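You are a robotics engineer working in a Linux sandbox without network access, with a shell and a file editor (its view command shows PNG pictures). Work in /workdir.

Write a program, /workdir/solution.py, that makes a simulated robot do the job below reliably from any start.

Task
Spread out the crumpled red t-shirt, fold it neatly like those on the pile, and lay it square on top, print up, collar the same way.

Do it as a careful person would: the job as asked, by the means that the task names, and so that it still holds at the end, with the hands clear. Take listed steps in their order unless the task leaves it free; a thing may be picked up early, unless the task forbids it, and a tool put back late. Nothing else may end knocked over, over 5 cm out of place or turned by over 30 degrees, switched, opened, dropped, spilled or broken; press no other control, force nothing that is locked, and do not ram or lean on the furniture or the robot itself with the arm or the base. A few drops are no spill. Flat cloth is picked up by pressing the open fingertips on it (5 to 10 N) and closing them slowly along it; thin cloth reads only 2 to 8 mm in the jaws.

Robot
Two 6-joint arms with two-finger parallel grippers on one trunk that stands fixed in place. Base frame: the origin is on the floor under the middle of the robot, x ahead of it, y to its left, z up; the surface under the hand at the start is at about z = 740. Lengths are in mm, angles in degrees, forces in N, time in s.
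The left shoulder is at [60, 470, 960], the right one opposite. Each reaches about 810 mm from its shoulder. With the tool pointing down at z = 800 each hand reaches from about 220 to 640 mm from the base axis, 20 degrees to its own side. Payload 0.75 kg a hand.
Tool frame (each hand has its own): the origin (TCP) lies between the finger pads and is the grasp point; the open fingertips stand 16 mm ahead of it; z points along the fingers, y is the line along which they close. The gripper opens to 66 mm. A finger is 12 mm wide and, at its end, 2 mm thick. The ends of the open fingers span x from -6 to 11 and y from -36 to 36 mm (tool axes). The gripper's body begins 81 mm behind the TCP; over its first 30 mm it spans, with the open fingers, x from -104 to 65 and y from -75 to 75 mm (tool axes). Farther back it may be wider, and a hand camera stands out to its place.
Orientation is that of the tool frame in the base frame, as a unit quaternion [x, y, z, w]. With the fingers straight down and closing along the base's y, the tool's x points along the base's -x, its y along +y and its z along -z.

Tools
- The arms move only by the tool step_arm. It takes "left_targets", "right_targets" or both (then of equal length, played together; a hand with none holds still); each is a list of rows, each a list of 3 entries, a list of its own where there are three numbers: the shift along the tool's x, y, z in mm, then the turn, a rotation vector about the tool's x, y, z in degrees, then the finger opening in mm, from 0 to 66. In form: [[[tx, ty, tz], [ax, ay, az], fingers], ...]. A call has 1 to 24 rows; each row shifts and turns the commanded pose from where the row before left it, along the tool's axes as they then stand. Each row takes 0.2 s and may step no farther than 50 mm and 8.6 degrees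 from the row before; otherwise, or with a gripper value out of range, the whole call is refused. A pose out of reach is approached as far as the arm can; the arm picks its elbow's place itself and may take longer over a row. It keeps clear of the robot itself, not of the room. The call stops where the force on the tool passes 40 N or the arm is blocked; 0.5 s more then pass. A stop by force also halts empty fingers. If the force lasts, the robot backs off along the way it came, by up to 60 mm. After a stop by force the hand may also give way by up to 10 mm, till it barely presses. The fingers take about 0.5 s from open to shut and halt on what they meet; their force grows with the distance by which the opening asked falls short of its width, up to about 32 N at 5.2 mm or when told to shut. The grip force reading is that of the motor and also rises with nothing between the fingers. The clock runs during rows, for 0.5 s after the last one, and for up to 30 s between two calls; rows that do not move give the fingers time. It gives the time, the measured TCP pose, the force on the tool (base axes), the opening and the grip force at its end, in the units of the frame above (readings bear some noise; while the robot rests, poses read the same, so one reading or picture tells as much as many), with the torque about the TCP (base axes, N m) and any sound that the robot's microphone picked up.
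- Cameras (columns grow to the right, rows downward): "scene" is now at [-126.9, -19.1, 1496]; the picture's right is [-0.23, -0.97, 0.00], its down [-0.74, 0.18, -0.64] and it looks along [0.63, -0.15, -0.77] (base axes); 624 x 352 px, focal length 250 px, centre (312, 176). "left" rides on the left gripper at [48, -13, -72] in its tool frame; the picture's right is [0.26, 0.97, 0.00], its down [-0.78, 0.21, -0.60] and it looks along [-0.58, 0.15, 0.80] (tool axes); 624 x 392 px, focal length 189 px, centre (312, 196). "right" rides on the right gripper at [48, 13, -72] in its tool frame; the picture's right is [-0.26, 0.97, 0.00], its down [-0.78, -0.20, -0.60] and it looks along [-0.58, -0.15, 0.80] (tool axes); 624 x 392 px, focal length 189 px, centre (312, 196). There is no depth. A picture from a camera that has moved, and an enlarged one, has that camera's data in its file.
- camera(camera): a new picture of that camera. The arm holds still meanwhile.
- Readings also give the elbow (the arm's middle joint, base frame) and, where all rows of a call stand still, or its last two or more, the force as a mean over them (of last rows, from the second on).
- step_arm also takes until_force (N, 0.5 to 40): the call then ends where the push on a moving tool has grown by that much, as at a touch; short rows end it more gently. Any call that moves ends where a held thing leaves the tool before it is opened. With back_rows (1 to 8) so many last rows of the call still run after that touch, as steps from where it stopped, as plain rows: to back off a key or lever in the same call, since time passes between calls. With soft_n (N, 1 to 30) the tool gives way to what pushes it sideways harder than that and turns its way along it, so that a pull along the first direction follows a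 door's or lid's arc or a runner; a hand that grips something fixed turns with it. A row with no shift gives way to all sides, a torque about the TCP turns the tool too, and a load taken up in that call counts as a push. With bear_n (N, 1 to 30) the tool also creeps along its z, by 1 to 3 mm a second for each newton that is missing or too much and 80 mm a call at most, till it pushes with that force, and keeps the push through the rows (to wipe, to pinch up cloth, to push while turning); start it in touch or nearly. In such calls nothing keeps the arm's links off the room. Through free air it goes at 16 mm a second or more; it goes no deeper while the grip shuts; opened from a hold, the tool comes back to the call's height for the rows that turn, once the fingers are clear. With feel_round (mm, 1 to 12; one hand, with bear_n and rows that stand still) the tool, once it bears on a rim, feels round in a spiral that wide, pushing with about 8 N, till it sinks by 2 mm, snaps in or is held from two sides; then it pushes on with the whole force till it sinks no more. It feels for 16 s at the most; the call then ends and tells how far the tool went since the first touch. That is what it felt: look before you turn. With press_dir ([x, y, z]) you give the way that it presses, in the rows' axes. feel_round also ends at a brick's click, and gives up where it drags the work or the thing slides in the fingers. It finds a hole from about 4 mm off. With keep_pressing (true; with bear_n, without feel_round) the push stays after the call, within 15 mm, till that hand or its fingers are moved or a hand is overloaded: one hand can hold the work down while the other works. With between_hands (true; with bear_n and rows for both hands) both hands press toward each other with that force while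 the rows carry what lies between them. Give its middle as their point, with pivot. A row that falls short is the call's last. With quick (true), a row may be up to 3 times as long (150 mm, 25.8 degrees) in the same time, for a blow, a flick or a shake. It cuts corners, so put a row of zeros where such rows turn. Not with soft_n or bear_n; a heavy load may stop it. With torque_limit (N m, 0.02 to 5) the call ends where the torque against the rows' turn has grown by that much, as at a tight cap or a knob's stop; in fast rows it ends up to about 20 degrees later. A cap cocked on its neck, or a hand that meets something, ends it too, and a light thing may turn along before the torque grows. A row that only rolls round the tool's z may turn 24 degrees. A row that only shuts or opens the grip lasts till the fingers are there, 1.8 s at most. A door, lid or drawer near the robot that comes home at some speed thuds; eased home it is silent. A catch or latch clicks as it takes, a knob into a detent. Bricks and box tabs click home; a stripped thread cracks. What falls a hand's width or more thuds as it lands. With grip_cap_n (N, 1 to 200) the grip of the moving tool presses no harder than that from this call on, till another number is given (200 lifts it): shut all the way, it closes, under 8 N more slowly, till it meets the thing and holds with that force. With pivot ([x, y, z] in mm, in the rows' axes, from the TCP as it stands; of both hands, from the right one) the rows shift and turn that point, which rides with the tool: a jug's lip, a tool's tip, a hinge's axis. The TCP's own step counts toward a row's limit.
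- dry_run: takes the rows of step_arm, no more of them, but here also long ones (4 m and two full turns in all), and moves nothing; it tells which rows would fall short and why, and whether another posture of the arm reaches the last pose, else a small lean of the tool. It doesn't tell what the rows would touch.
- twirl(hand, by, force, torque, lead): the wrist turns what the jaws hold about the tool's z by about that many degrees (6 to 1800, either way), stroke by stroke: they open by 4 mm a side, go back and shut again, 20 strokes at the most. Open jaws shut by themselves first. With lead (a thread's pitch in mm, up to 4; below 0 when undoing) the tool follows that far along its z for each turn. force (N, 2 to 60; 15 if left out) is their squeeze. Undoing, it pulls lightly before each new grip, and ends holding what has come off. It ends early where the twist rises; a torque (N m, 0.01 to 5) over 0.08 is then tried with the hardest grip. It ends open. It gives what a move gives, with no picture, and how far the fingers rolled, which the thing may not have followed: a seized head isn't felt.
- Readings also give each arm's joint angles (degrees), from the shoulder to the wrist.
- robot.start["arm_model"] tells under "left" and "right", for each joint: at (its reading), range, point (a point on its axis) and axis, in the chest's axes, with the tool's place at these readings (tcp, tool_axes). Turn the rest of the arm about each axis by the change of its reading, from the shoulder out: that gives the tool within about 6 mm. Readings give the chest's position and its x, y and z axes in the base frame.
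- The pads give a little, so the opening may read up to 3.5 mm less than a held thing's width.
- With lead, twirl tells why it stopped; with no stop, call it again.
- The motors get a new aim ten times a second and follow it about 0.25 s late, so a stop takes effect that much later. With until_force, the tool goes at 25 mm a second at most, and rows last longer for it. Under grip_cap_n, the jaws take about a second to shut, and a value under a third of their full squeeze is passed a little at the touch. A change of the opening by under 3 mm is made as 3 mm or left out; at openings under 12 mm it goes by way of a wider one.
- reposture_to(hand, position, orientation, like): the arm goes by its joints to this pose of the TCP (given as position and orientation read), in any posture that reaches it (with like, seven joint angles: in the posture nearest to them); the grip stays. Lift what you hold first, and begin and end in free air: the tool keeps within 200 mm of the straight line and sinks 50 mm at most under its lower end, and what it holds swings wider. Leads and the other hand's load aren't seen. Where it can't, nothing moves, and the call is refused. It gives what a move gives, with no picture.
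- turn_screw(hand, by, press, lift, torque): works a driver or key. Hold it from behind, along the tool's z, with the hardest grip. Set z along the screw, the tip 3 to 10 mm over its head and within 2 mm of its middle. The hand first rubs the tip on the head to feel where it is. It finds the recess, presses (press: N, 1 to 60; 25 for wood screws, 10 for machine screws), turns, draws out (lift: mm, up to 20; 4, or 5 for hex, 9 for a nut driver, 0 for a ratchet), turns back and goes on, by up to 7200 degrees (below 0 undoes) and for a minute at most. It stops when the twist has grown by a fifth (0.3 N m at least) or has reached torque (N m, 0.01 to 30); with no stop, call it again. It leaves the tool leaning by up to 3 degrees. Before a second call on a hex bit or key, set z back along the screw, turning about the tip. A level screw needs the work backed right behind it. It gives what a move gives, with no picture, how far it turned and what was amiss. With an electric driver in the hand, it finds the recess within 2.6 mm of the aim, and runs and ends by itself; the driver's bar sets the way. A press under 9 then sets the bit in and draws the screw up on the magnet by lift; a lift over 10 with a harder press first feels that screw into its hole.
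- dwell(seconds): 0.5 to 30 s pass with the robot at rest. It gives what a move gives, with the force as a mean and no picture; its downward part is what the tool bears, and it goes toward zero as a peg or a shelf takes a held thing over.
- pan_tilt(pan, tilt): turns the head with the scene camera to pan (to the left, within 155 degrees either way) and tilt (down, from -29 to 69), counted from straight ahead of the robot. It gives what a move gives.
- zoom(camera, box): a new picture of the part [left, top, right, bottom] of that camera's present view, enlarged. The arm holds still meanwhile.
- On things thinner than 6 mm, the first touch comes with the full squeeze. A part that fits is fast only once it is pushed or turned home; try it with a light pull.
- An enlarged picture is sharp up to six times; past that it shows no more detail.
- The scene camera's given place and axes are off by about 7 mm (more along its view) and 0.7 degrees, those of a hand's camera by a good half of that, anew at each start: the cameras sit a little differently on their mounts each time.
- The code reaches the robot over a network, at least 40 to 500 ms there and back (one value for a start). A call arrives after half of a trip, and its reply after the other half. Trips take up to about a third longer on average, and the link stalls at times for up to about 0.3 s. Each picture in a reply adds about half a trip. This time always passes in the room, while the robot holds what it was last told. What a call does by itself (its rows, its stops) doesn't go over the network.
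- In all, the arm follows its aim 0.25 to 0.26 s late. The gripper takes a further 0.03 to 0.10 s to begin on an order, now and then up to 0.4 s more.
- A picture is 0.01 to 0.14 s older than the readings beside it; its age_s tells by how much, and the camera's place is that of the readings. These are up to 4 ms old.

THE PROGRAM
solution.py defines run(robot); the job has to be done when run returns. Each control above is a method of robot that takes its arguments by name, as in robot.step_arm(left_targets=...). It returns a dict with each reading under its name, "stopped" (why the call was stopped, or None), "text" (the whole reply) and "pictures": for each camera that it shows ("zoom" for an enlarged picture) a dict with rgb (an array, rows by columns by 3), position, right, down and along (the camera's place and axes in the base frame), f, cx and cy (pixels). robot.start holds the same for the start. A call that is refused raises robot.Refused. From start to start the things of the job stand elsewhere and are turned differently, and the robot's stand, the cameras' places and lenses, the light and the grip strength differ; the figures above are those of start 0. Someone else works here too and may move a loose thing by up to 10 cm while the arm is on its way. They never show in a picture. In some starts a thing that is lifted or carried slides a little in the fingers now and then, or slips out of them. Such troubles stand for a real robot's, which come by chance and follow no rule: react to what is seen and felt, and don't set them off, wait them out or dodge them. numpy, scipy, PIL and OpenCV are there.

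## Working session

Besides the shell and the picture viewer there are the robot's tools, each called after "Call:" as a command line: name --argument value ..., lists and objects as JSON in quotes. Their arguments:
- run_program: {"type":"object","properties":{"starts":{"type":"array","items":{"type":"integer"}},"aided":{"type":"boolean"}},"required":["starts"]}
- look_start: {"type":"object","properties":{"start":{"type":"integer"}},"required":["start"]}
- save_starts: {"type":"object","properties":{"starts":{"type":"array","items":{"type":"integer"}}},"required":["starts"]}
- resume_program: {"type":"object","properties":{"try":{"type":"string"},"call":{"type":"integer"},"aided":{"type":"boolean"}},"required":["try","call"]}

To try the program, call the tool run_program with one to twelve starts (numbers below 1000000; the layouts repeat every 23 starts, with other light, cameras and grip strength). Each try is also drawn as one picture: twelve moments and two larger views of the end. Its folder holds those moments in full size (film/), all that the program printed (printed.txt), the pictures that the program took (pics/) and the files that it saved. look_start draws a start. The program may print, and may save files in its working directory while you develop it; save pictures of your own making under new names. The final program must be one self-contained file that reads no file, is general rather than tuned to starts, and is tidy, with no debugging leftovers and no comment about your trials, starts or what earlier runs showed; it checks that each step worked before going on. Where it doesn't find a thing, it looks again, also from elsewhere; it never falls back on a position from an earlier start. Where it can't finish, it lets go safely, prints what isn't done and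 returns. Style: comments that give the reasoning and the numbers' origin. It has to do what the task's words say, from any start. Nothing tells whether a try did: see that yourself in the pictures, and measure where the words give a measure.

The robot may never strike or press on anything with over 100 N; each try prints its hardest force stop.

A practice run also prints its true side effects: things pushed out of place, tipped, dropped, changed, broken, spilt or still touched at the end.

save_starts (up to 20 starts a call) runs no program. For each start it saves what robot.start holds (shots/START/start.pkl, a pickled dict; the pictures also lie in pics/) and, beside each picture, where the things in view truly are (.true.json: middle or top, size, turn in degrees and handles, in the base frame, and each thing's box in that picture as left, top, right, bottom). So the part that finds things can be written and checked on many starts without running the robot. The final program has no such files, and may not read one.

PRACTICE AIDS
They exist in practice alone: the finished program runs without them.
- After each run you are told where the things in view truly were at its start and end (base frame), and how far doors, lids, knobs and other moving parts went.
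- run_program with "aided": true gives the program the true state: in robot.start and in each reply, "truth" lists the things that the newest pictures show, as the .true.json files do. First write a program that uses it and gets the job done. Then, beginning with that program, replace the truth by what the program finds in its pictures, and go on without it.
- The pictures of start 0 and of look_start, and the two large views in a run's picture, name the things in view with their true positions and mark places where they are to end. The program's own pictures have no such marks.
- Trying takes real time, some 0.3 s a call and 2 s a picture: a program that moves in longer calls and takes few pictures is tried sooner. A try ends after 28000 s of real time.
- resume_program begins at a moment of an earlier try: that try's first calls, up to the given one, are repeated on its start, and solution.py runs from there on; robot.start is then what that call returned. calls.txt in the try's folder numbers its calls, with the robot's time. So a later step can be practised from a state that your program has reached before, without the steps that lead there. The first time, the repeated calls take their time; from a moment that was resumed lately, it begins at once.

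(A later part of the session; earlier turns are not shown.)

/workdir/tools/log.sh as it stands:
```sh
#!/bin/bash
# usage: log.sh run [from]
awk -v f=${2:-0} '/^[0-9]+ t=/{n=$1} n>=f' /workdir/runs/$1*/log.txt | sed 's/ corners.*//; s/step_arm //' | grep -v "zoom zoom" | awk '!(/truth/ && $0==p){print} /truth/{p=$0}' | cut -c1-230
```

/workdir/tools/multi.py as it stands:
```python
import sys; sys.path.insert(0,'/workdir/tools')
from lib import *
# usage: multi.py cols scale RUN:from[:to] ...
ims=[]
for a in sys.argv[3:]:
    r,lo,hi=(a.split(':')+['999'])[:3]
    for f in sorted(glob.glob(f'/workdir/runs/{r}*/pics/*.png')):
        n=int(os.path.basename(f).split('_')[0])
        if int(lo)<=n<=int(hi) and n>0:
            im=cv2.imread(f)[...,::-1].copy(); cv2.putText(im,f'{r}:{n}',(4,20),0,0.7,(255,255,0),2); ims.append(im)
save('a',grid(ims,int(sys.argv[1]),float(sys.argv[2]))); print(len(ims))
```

Call:
resume_program --try "017_start0" --call 44 --aided true

```text
start 0: the program ran to its end; ended at 121 s after 23 calls; force stops 0; side effects: none; picture: runs/018_start0/film.png
truly, at the start (base frame, mm): small red t-shirt middle [394.0, 42.0, 753.0], its own corners (two of the hem, then the upper outer ends) [[438.0, 176.0, 757.0], [318.0, 35.0, 741.0], [571.0, 74.0, 744.0], [424.0, 3.0, 756.0]], the middle of its top edge [422.0, 15.0, 750.0], 35% lying open; folded green t-shirt middle [370.0, -381.0, 792.0], turned -90.0 degrees; folded cream t-shirt middle [378.0, -375.0, 771.0], turned -89.0 degrees; folded green t-shirt middle [370.0, -383.0, 750.0], turned -91.0 degrees
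truly, at the end (base frame, mm): small red t-shirt middle [431.0, 22.0, 749.0], its own corners (two of the hem, then the upper outer ends) [[638.0, 115.0, 747.0], [642.0, -45.0, 764.0], [398.0, -7.0, 776.0], [367.0, 3.0, 757.0]], the middle of its top edge [244.0, 19.0, 742.0], 53% lying open; folded green t-shirt middle [370.0, -381.0, 792.0], turned -90.0 degrees; folded cream t-shirt middle [378.0, -375.0, 771.0], turned -89.0 degrees; folded green t-shirt middle [370.0, -383.0, 750.0], turned -91.0 degrees; low laundry basket middle [640.0, 470.0, 777.0], turned -87.0 degrees
```

```bash
cd /workdir; tools/log.sh 018; python tools/multi.py 3 .8 018:0; ls -l --time-style=full-iso runs/018*/ | cut -c30-
```

```text
     truth [[630, 196, 751], [641, -112, 742], [314, -218, 748], [323, 254, 755]] neck [236, 23, 742] open 0.94 top 770.0
frame [644.77391521  35.6899387 ] -176.57757234300126
2 t=75.8 real=7 pinch<fold_sleeves | l [350, 228, 798] F[1, -1, 3] gap 40.0/0 | r [371, -188, 798] F[2, 2, 4] gap 40.2/0
4 t=77.5 real=6 pinch<fold_sleeves | l [343, 224, 743] F[0, 2, 18] gap 40.2/1 | r [366, -185, 743] F[0, -1, 13] gap 39.8/0
     truth [[630, 196, 751], [641, -112, 742], [315, -218, 749], [326, 252, 749]] neck [236, 23, 742] open 0.94 top 770.0
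5 t=83.6 real=104 pinch<fold_sleeves | l [345, 221, 743] F[0, 1, 19] gap 3.8/9 | r [365, -181, 742] F[-2, -2, 15] gap 2.3/31
     truth [[626, 194, 751], [641, -113, 742], [322, -224, 749], [334, 232, 750]] neck [240, 21, 742] open 0.94 top 771.0
6 t=86.8 real=56 carry<fold_sleeves | l [367, -2, 762] F[-8, 13, 2] gap 3.6/9
     truth [[633, 109, 762], [641, -113, 742], [322, -224, 749], [358, 9, 764]] neck [239, 19, 742] open 0.73 top 775.0
7 t=87.9 real=18 let_go<fold_sleeves | l [367, -3, 761] F[-3, 6, 1] gap 29.6/0
     truth [[632, 110, 763], [641, -113, 742], [322, -224, 749], [356, 9, 765]] neck [239, 19, 742] open 0.74 top 774.0
8 t=91.6 real=50 step_aside<let_go | l [303, 469, 982] F[6, 0, -2] gap 39.6/0
     truth [[632, 110, 763], [641, -113, 742], [322, -224, 749], [362, 0, 766]] neck [239, 19, 742] open 0.74 top 773.0
9 t=94.7 real=40 carry<fold_sleeves | r [361, 38, 774] F[2, 2, 3] gap 2.3/32
     truth [[632, 109, 763], [646, -71, 758], [377, 15, 791], [360, 5, 757]] neck [239, 17, 742] open 0.54 top 798.0
10 t=95.9 real=12 let_go<fold_sleeves | r [361, 39, 772] F[0, -1, 2] gap 30.4/0
     truth [[632, 109, 763], [645, -74, 759], [376, 6, 789], [361, 1, 756]] neck [239, 17, 742] open 0.55 top 794.0
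11 t=99.4 real=23 step_aside<let_go | r [303, -470, 984] F[6, 1, 0] gap 40.3/0
     truth [[632, 109, 763], [645, -74, 759], [392, -6, 778], [362, 1, 757]] neck [239, 17, 742] open 0.55 top 790.0
   v 20 [-112, 127]
   v 60 [-113, 121]
   v 100 [-107, 116]
   v 140 [-99, 112]
   v 180 [-94, 106]
   v 220 [-86, 103]
   v 260 [-78, 97]
   v 300 [-75, 96]
   v 340 [-72, 96]
   v 380 [-68, 96]
13 t=103.3 real=6 pinch<fold_hem_sides | l [606, 135, 800] F[0, 1, 3] gap 35.6/0 | r [616, -81, 796] F[-12, -11, 2] gap 36.2/0
15 t=105.0 real=7 pinch<fold_hem_sides | l [601, 129, 747] F[3, -2, 10] gap 35.4/0 | r [612, -73, 748] F[-11, -10, 9] gap 36.0/0
     truth [[630, 107, 747], [644, -70, 760], [392, -7, 777], [362, 1, 757]] neck [239, 17, 742] open 0.54 top 790.0
16 t=106.5 real=15 pinch<fold_hem_sides | l [599, 124, 748] F[12, -11, 9] gap 4.3/32 | r [612, -70, 747] F[9, 8, 5] gap 3.4/31
     truth [[624, 121, 747], [637, -63, 762], [395, -9, 776], [364, 0, 757]] neck [239, 17, 742] open 0.53 top 791.0
17 t=108.7 real=20 carry<fold_hem_sides | l [606, 125, 762] F[-16, 9, 2] gap 4.2/32
     truth [[632, 121, 761], [637, -63, 762], [398, -7, 776], [368, 3, 757]] neck [244, 19, 742] open 0.53 top 791.0
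18 t=109.8 real=9 let_go<fold_hem_sides | l [607, 125, 762] F[-15, 10, 3] gap 30.2/0
     truth [[638, 115, 746], [637, -63, 762], [398, -7, 776], [367, 3, 757]] neck [244, 19, 742] open 0.54 top 791.0
19 t=113.3 real=27 step_aside<let_go | l [306, 469, 983] F[7, 0, 1] gap 40.2/0
     truth [[638, 115, 747], [637, -63, 762], [398, -7, 776], [367, 3, 757]] neck [244, 19, 742] open 0.54 top 791.0
20 t=115.7 real=20 carry<fold_hem_sides | r [614, -52, 752] F[5, 2, 0] gap 3.2/32
     truth [[638, 115, 747], [638, -45, 763], [398, -7, 776], [367, 3, 757]] neck [244, 19, 742] open 0.53 top 791.0
21 t=116.8 real=8 let_go<fold_hem_sides | r [614, -51, 753] F[3, 2, -1] gap 30.2/0
     truth [[638, 115, 747], [643, -47, 767], [398, -7, 776], [367, 3, 757]] neck [244, 19, 742] open 0.53 top 791.0
22 t=120.7 real=11 step_aside<let_go | r [305, -469, 986] F[7, 0, 1] gap 40.2/0
     truth [[638, 115, 747], [642, -45, 764], [398, -7, 776], [367, 3, 757]] neck [244, 19, 742] open 0.53 top 791.0
   v 20 [-108, 103]
   v 60 [-109, 111]
   v 100 [-107, 110]
   v 140 [-101, 108]
   v 180 [-94, 104]
   v 220 [-88, 99]
   v 260 [-80, 95]
   v 300 [-77, 94]
   v 340 [-73, 94]
   v 380 [-69, 94]
5

187 1970-01-01 00:00:00.000000000 +0000 calls.txt
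096 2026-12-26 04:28:45.499575611 +0000 film
918 1970-01-01 00:00:00.000000000 +0000 film.png
160 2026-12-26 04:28:25.826596073 +0000 log.txt
096 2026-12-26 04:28:25.748127337 +0000 pics
  0 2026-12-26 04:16:29.397897953 +0000 printed.txt
856 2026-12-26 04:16:28.878379462 +0000 solution.py
762 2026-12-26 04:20:58.590829125 +0000 state.pkl
```

View /workdir/view/a.png

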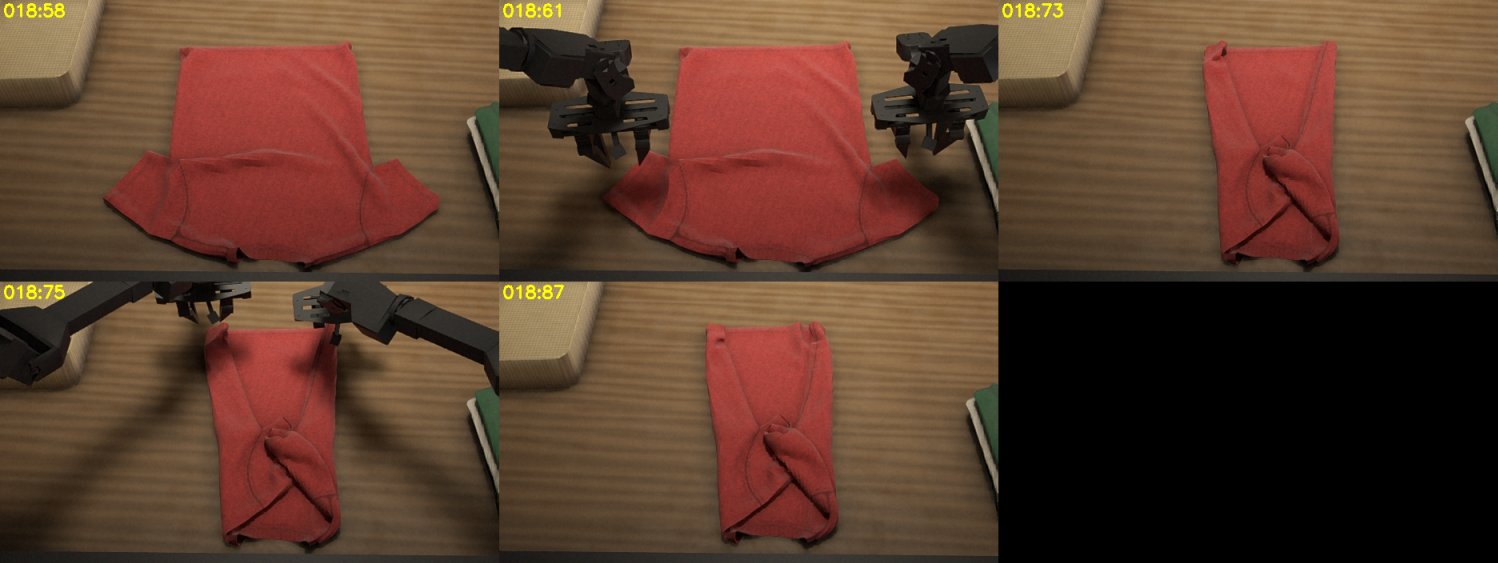

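```bash
cd /workdir; ls; cat src/a_motion.py
```

```text
__pycache__
build.sh
exp
pics
runs
shots
solution.py
src
start0
tools
view
from collections import namedtuple

import cv2
import numpy as np
from scipy import ndimage, optimize
from scipy.spatial.transform import Rotation as Rot

LEFT, RIGHT = 'left', 'right'
HANDS = (LEFT, RIGHT)
SIDE = {LEFT: 1, RIGHT: -1}          # sign of y on each hand's own side
OTHER = {LEFT: RIGHT, RIGHT: LEFT}
SHOULDER = {hand: np.array([60., 470 * SIDE[hand], 960]) for hand in HANDS}
TABLE = 740.
TIP = np.array([3., 0, 15])          # middle of the fingertips, in the tool frame
DOWN = Rot.from_quat([0, 1, 0, 0])   # fingers down, closing along the base's y


class Setback(Exception):
    """A step did not work out; the job goes on from what is then seen."""


def vec(*parts):
    return np.hstack(parts).astype(float)


def unit(v):
    return v / np.linalg.norm(v)


def direction(degrees):
    return np.array([np.cos(np.radians(degrees)), np.sin(np.radians(degrees))])


def bearing(v):
    return np.degrees(np.arctan2(v[1], v[0]))


def wrap(degrees, period=360):
    return (degrees + period / 2) % period - period / 2


# ---------------------------------------------------------------- the arms

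def radial(hand, point):
    """Heading from the hand's shoulder to a point."""
    return bearing(np.asarray(point)[:2] - SHOULDER[hand][:2])


def attitude(yaw, lean=0, toward=None):
    """Fingers down and closing across the heading yaw, then leant so that they point toward a heading."""
    axis = vec(direction((yaw if toward is None else toward) - 90), 0)
    return Rot.from_rotvec(axis * np.radians(lean)) * Rot.from_euler('z', yaw, degrees=True) * DOWN


def spare_reach(hand, tip, rot):
    """Reach left over at a pose, in mm.

    From the arm model: upper arm 306, forearm 300, wrist to TCP 200. The shoulder stops with the
    elbow 302 out and 46 up, so below that only the forearm reaches on.
    """
    wrist = tip - rot.apply(TIP + [0, 0, 200]) - SHOULDER[hand]
    out = np.hypot(wrist[0], wrist[1])
    if wrist[2] > 90:
        return 603 - np.hypot(out, wrist[2])
    return 300 - np.hypot(max(out - 302, 0), wrist[2] - 46)


Goal = namedtuple('Goal', 'tip rot gap', defaults=(None, None, None))   # None: as before


def in_air(hand, tip, yaw=None, gap=None, lean=0, toward=None):
    """A goal that leans outward just as far as the reach asks; leaning in the arm's plane spares the wrist."""
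    tip = vec(tip)
    out = radial(hand, tip)
    # The gripper's body (65 mm to the side, 97 mm behind the tips) must stay 15 mm over the table.
    steepest = np.interp(tip[2] - TABLE, [0, 30, 70, 300], [46, 55, 66, 82])
    leans = np.arange(min(lean, steepest), steepest + 1, 2)
    rots = [attitude(out if yaw is None else yaw, each, out if toward is None else toward) for each in leans]
    spare = np.array([spare_reach(hand, tip, rot) for rot in rots])
    best = np.argmax(np.minimum(spare, 20))
    if spare[best] < 8:      # beyond reach: stop short in x, which keeps the hands' distance in y
        return in_air(hand, tip - [4, 0, 0], yaw, gap, lean, toward) if tip[0] > 250 else Goal(tip, rots[best], gap)
    return Goal(tip, rots[best], gap)


def on_table(hand, tip, yaw=None, lean=0):
    """(yaw, lean) that puts both fingertips on a point, as near the wished yaw as reach allows; else None."""
    out = radial(hand, tip)
    yaw = out if yaw is None else out + wrap(yaw - out, 180)
    for turned in np.linspace(yaw, out, 10):
        for leant in range(lean, 45, 2):
            if spare_reach(hand, tip, attitude(turned, leant)) > 10:
                return turned, leant
    return None


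class Arms:
    """Moves the fingertips along straight lines between goals given in the base frame."""

    def __init__(self, robot):
        self.robot = robot
        self.reading = robot.start
        self.bias = {hand: np.zeros(3) for hand in HANDS}
        self.asked = {}
        for hand in HANDS:
            gripping = self.reading[hand + '_grip_force'] > 3
            self.asked[hand] = Goal(self.tip(hand), self.rot(hand), 0 if gripping else min(self.gap(hand), 66))

    def rot(self, hand):
        return Rot.from_quat(self.reading[hand + '_orientation'])

    def tip(self, hand):
        return vec(self.reading[hand + '_position']) + self.rot(hand).apply(TIP) + self.bias[hand]

    def yaw(self, hand):
        """The heading across which the fingers were last told to close."""
        return bearing(self.asked[hand].rot.apply([0, 1, 0])) - 90

    def correct(self, hand, by):
        """Note that the fingertips truly stand this much off from where they are read."""
        self.bias[hand] += by
        self.asked[hand] = self.asked[hand]._replace(tip=self.asked[hand].tip + by)

    def gap(self, hand):
        return self.reading[hand + '_finger_gap']

    def lag(self, hand):
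        """How far the soft joints leave the fingertips from where they were sent."""
        return self.tip(hand) - self.asked[hand].tip

    def holds(self, hand):
        """Empty jaws read 0; the shirt's two layers read 1 mm, and 2 when doubled."""
        return self.asked[hand].gap == 0 and self.gap(hand) > 0.45

    def move(self, *ways, step=45):
        """Pass through the ways, each a dict of hand: Goal, in rows of at most step mm and 7.5 degrees."""
        hands = [hand for hand in HANDS if any(hand in way for way in ways)]
        track = [{hand: self.asked[hand] for hand in hands}]
        for way in ways:
            begin = track[-1]
            end = {hand: Goal(*(old if new is None else new for new, old in zip(way.get(hand, Goal()), begin[hand])))
                   for hand in hands}
            shift = {hand: end[hand].tip - begin[hand].tip for hand in hands}
            turn = {hand: (begin[hand].rot.inv() * end[hand].rot).as_rotvec() for hand in hands}
            count = int(np.ceil(max(max(np.linalg.norm(shift[hand]) / step,
                                        np.degrees(np.linalg.norm(turn[hand])) / 7.5, 1) for hand in hands)))
            for part in np.arange(1, count + 1) / count:
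                track.append({hand: Goal(begin[hand].tip + part * shift[hand],
                                         begin[hand].rot * Rot.from_rotvec(part * turn[hand]), end[hand].gap)
                              for hand in hands})
        for first in range(0, len(track) - 1, 24):
            self.play(track[first:first + 25])

    def play(self, track):
        """One call of step_arm from the first pose of the track to its last."""
        rows = {}
        for hand in track[0]:
            poses = [(goal.tip - goal.rot.apply(TIP), goal.rot, goal.gap) for goal in (each[hand] for each in track)]
            rows[hand + '_targets'] = [
                [rot0.inv().apply(place - place0).tolist(), (rot0.inv() * rot).as_rotvec(degrees=True).tolist(), float(gap)]
                for (place0, rot0, _), (place, rot, gap) in zip(poses, poses[1:])]
        self.reading = self.robot.step_arm(**rows)
        self.asked.update(track[-1])
        strayed = any(np.linalg.norm(self.lag(hand)) > 50 for hand in track[0])
        if self.reading['stopped'] or 'out of reach' in self.reading['text'] or strayed:
            # The call ended early for both hands, so later rows start from where they stand.
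            for hand in track[0]:
                nearest = min(track[1:], key=lambda each: np.linalg.norm(each[hand].tip - self.tip(hand)))
                self.asked[hand] = Goal(self.tip(hand), self.rot(hand), nearest[hand].gap)
            raise Setback('a move ended early: %s' % (self.reading['stopped'] or 'out of reach'))

    @staticmethod
    def aside(hand):
        """Beside the work and out of the scene camera's way."""
        return Goal(vec(300, 470 * SIDE[hand], 980), attitude(0), 40)
```

```bash
cd /workdir; cat src/b_vision.py
```

```text
# ---------------------------------------------------------------- pictures

CELL = 2.                            # mm to a pixel of a plan view
CORNER = np.array([190., -560])      # base x, y of a plan view's first pixel
PLAN = CORNER + CELL * np.moveaxis(np.indices((300, 540)), 0, -1)   # base x, y of every pixel


class Picture:
    """A picture with its camera; fix turns the camera's axes by what calibration has found."""

    def __init__(self, data, fix=Rot.identity()):
        self.rgb = np.ascontiguousarray(data['rgb'])
        self.place = vec(data['position'])
        self.axes = fix.apply([data['right'], data['down'], data['along']])
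        self.focal, self.centre = data['f'], vec(data['cx'], data['cy'])

    def project(self, points):
        seen = (np.asarray(points, float) - self.place) @ self.axes.T
        return self.centre + self.focal * seen[..., :2] / seen[..., 2:]

    def ray(self, pixel):
        return unit(vec((pixel - self.centre) / self.focal, 1) @ self.axes)

    def sample(self, points):
        """The colours seen at a grid of points; black outside the picture."""
        pixels = (self.project(points) - 0.5).astype(np.float32)
        return cv2.remap(self.rgb, pixels[..., 0], pixels[..., 1], cv2.INTER_LINEAR)

    def plan(self, height):
        """The picture as seen from straight above, true for what lies at this height."""
        return self.sample(np.dstack([PLAN, np.full(PLAN.shape[:2], height)]))


def channels(rgb):
    return np.moveaxis(cv2.GaussianBlur(rgb.astype(np.float32), (0, 0), 0.7), -1, 0)


def is_red(rgb):
    """In any light the shirt's green lies a tenth of the way from its blue to its red, the wood's half way."""
    red, green, blue = channels(rgb)
    return (red > 30) & (green < 0.76 * red) & (green - blue < 0.29 * (red - blue))


def is_green(rgb):
    red, green, blue = channels(rgb)
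    return (green > 25) & (green > 1.05 * red) & (green > 1.12 * blue)


def disc(radius):
    return cv2.getStructuringElement(cv2.MORPH_ELLIPSE, (2 * radius + 1,) * 2)


def opened(mask, radius):
    return cv2.morphologyEx(mask.astype(np.uint8), cv2.MORPH_OPEN, disc(radius)) > 0


def closed(mask, radius):
    return cv2.morphologyEx(mask.astype(np.uint8), cv2.MORPH_CLOSE, disc(radius)) > 0


def largest(mask):
    labels, count = ndimage.label(mask)
    return labels == 1 + np.argmax(np.bincount(labels.ravel())[1:]) if count else mask


def area(mask):
    return mask.sum() * CELL ** 2


def at_points(plan, points):
    """A plan view's values at base x, y."""
    index = (np.asarray(points, float) - CORNER) / CELL
    return ndimage.map_coordinates(plan, np.moveaxis(np.atleast_2d(index), -1, 0), float, order=1, mode='nearest')


def outline(mask):
    """The outer boundary of a plan mask, in base x, y."""
    contours, _ = cv2.findContours(mask.astype(np.uint8), cv2.RETR_EXTERNAL, cv2.CHAIN_APPROX_NONE)
    return CORNER + CELL * max(contours, key=len)[:, 0, ::-1]


def shirt_in(rgb):
    """Masks of the shirt and of its green print; green that is not mostly ringed by red is something else."""
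    red = largest(opened(is_red(rgb), 1))
    printed = np.zeros_like(red)
    labels, count = ndimage.label(closed(is_green(rgb), 3) & ~red)
    for label in np.flatnonzero(np.bincount(labels.ravel())[1:] > 12) + 1:
        patch = labels == label
        rim = (cv2.dilate(patch.astype(np.uint8), disc(4)) > 0) & ~patch
        if red[rim].mean() > 0.3:
            printed |= patch
    return ndimage.binary_fill_holes(closed(red | printed, 2)), printed


class Frame:
    """A place and heading on the table: v runs along the heading, u to the left of it."""

    def __init__(self, origin, heading):
        self.origin, self.heading = vec(origin), wrap(heading)
        self.axes = np.array([direction(heading + 90), direction(heading)])

    def place(self, u, v):
        return self.origin + np.stack(np.broadcast_arrays(u, v), -1) @ self.axes

    def local(self, points):
        return (points - self.origin) @ self.axes.T


# ---------------------------------------------------------------- the shirt

# Half of the flat shirt's outline, measured in plan views: u from the middle line, v from the hem.
HEM, ARMPIT, CUFF_LOW, CUFF_HIGH, SEAM = (153, 0), (156, 248), (195, 235), (255, 320), (148, 390)
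HALF = np.array([(0, 0), HEM, ARMPIT, CUFF_LOW, CUFF_HIGH, SEAM, (62, 424), (53, 432), (28, 421), (0, 418)], float)
PATTERN = np.vstack([HALF, HALF[-2:0:-1] * [-1, 1]])


def trace(polygon, spacing=5):
    """Evenly spaced points round a polygon that runs anticlockwise, and their outward normals."""
    points, normals = [], []
    for begin, end in zip(polygon, np.roll(polygon, -1, 0)):
        count = max(int(np.linalg.norm(end - begin) / spacing), 1)
        points += [begin + (end - begin) * (k + 0.5) / count for k in range(count)]
        normals += [unit(end - begin)[::-1] * [1, -1]] * count
    return np.array(points), np.array(normals)


EDGE, NORMAL = trace(PATTERN)
YOKE = (EDGE[:, 1] > 255) | (abs(EDGE[:, 0]) > 200)    # sleeves, shoulders and neck
NECK = YOKE & (abs(EDGE[:, 0]) < 100)


class Sight:
    """The shirt as one picture shows it on the table."""

    def __init__(self, picture, height=TABLE + 4):
        self.picture = picture
        self.mask, self.printed = shirt_in(picture.plan(height))
        inside = self.mask.astype(np.uint8)
        self.depth = CELL * (cv2.distanceTransform(inside, cv2.DIST_L2, 5)
                             - cv2.distanceTransform(1 - inside, cv2.DIST_L2, 5) + 0.5 - inside)

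    def matches(self, frame):
        """For each point of the pattern's edge, whether there is cloth just inside it and none just outside."""
        inner, outer = (at_points(self.depth, frame.place(*(EDGE + by * NORMAL).T)) for by in (-6, 6))
        return (inner > 0) & (outer < 0)

    def edge(self, start, way):
        """The last point with cloth on a ray of up to 300 mm; its start if there is none."""
        points = start + np.arange(300)[:, None] * way
        return points[np.flatnonzero(vec(1, at_points(self.depth, points[1:])) > 0).max()]

    def settle(self, frame, part, slop=2):
        """Shift and turn the pattern till this part of its edge lies on the outline; stray points count little."""
        middle = EDGE[part].mean(0)

        def moved(pose):
            return Frame(Frame(pose[:2], pose[2]).place(*-middle), pose[2])

        fit = optimize.least_squares(lambda pose: at_points(self.depth, moved(pose).place(*EDGE[part].T)),
                                     vec(frame.place(*middle), frame.heading), loss='cauchy', f_scale=slop,
                                     x_scale=[1, 1, 0.3], max_nfev=25)
        return moved(fit.x)

    def find_yoke(self):
        """The pattern's pose that explains most of the outline by sleeves, shoulders and neck."""
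        coarse = cv2.resize(self.mask.astype(np.float32), None, fx=0.5, fy=0.5, interpolation=cv2.INTER_AREA)
        middle, reach = vec(0, 350), 70
        weights = np.where(NECK, 2., 1.)[YOKE]
        guesses = []
        for heading in range(0, 360, 6):
            kernel = np.zeros((2 * reach + 1,) * 2, np.float32)
            for by, sign in ((-7, 1), (7, -1)):
                cells = Frame([0, 0], heading).place(*(EDGE + by * NORMAL - middle)[YOKE].T) / (2 * CELL)
                np.add.at(kernel, tuple(np.round(cells).astype(int).T + reach), sign * weights)
            score = cv2.filter2D(coarse, -1, kernel, borderType=cv2.BORDER_CONSTANT)
            best = np.array(np.unravel_index(score.argmax(), score.shape))
            guesses.append((score.max(), heading, CORNER + CELL * (2 * best + 0.5)))
        frames = [self.settle(Frame(Frame(place, heading).place(*-middle), heading), YOKE)
                  for _, heading, place in sorted(guesses, key=lambda guess: -guess[0])[:6]]
        return max(frames, key=lambda frame: self.matches(frame)[YOKE] @ weights)


# ---------------------------------------------------------------- the pile

PILE_TOP = TABLE + 62                # three folded shirts of about 21 mm
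PILE_SIZE = vec(175, 215)            # of its top face as seen, across and along


def find_pile(picture):
    """The frame at the middle of the pile's top shirt, heading for its collar; None if it is not in full view."""
    plan = picture.plan(PILE_TOP - 8)     # the outline seen is that of the rounded edge, a little under the top
    green = is_green(plan)
    top = largest(opened(ndimage.binary_fill_holes(closed(largest(opened(green, 2)), 1)), 6))
    if not 0.75 < area(top) / PILE_SIZE.prod() < 1.25:
        return None
    edge = outline(top)

    def sides(heading):
        """Per side of the rectangle, the offsets of the outline's points along its middle part."""
        local = Frame(edge.mean(0), heading).local(edge)
        return [local[(abs(local[:, 1 - axis]) < 0.4 * PILE_SIZE[1 - axis]) & (sign * local[:, axis] > 0), axis]
                for axis in (0, 1) for sign in (-1, 1)]

    size, angle = cv2.minAreaRect(edge.astype(np.float32))[1:]
    rough = angle + (90 if size[1] > size[0] else 0)
    heading = min(rough + np.arange(-8, 8.1, 0.5), key=lambda each: sum(side.std() for side in sides(each)[:2]))
    right, left, near, far = sides(heading)
    # The collar's notch dents one short side, so those two are taken at their outermost.
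    pile = Frame(Frame(edge.mean(0), heading).place((np.median(left) + np.median(right)) / 2,
                                                    (np.percentile(near, 20) + np.percentile(far, 80)) / 2), heading)
    # The print's pale dots and bow lie toward the fold, away from the collar.
    red = channels(plan)[0]
    pale = top & (red > 1.6 * np.median(red[top])) & (ndimage.distance_transform_edt(top) > 6)
    if pale.any() and pile.local(PLAN[pale])[:, 1].mean() > 0:
        return Frame(pile.origin, heading + 180)
    return pile


def find_fingertip(picture, empty, tip, rot):
    """The pixel of a shut gripper's tip, given the same view without it; None if it is not near where it is read."""
    expected = picture.project(tip)
    along = unit(expected - picture.project(tip - rot.apply([0, 0, 30])))
    now, before = channels(picture.rgb), channels(empty.rgb)
    # The black fingers leave under half of the light that the table or the shirt gave; their shadow leaves more.
    nearby = np.hypot(*(np.indices(now.shape[1:]) - expected[::-1, None, None])) < 40
    finger = largest(nearby & (now[0] < 0.5 * before[0]))
    pixels = np.argwhere(finger)[:, ::-1] + 0.5
    if len(pixels) < 60:
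        return None
    ahead = pixels @ along
    found = pixels[ahead > ahead.max() - 1.5].mean(0)
    return found if np.linalg.norm(found - expected) < 32 else None


def find_near_edge(sight):
    """The least x at which the table is seen: it ends there, or the robot's grey plate hides the rest."""
    red, _, blue = channels(sight.picture.plan(TABLE))
    free = (abs(PLAN[0, :, 1] - 60) < 230) & (sight.depth[:70].max(0) < -20)
    warmth = np.median((red - blue)[:70, free], axis=1)
    return PLAN[np.flatnonzero(vec(0, warmth) < 0.55 * np.median(warmth[50:])).max(), 0, 0]
```

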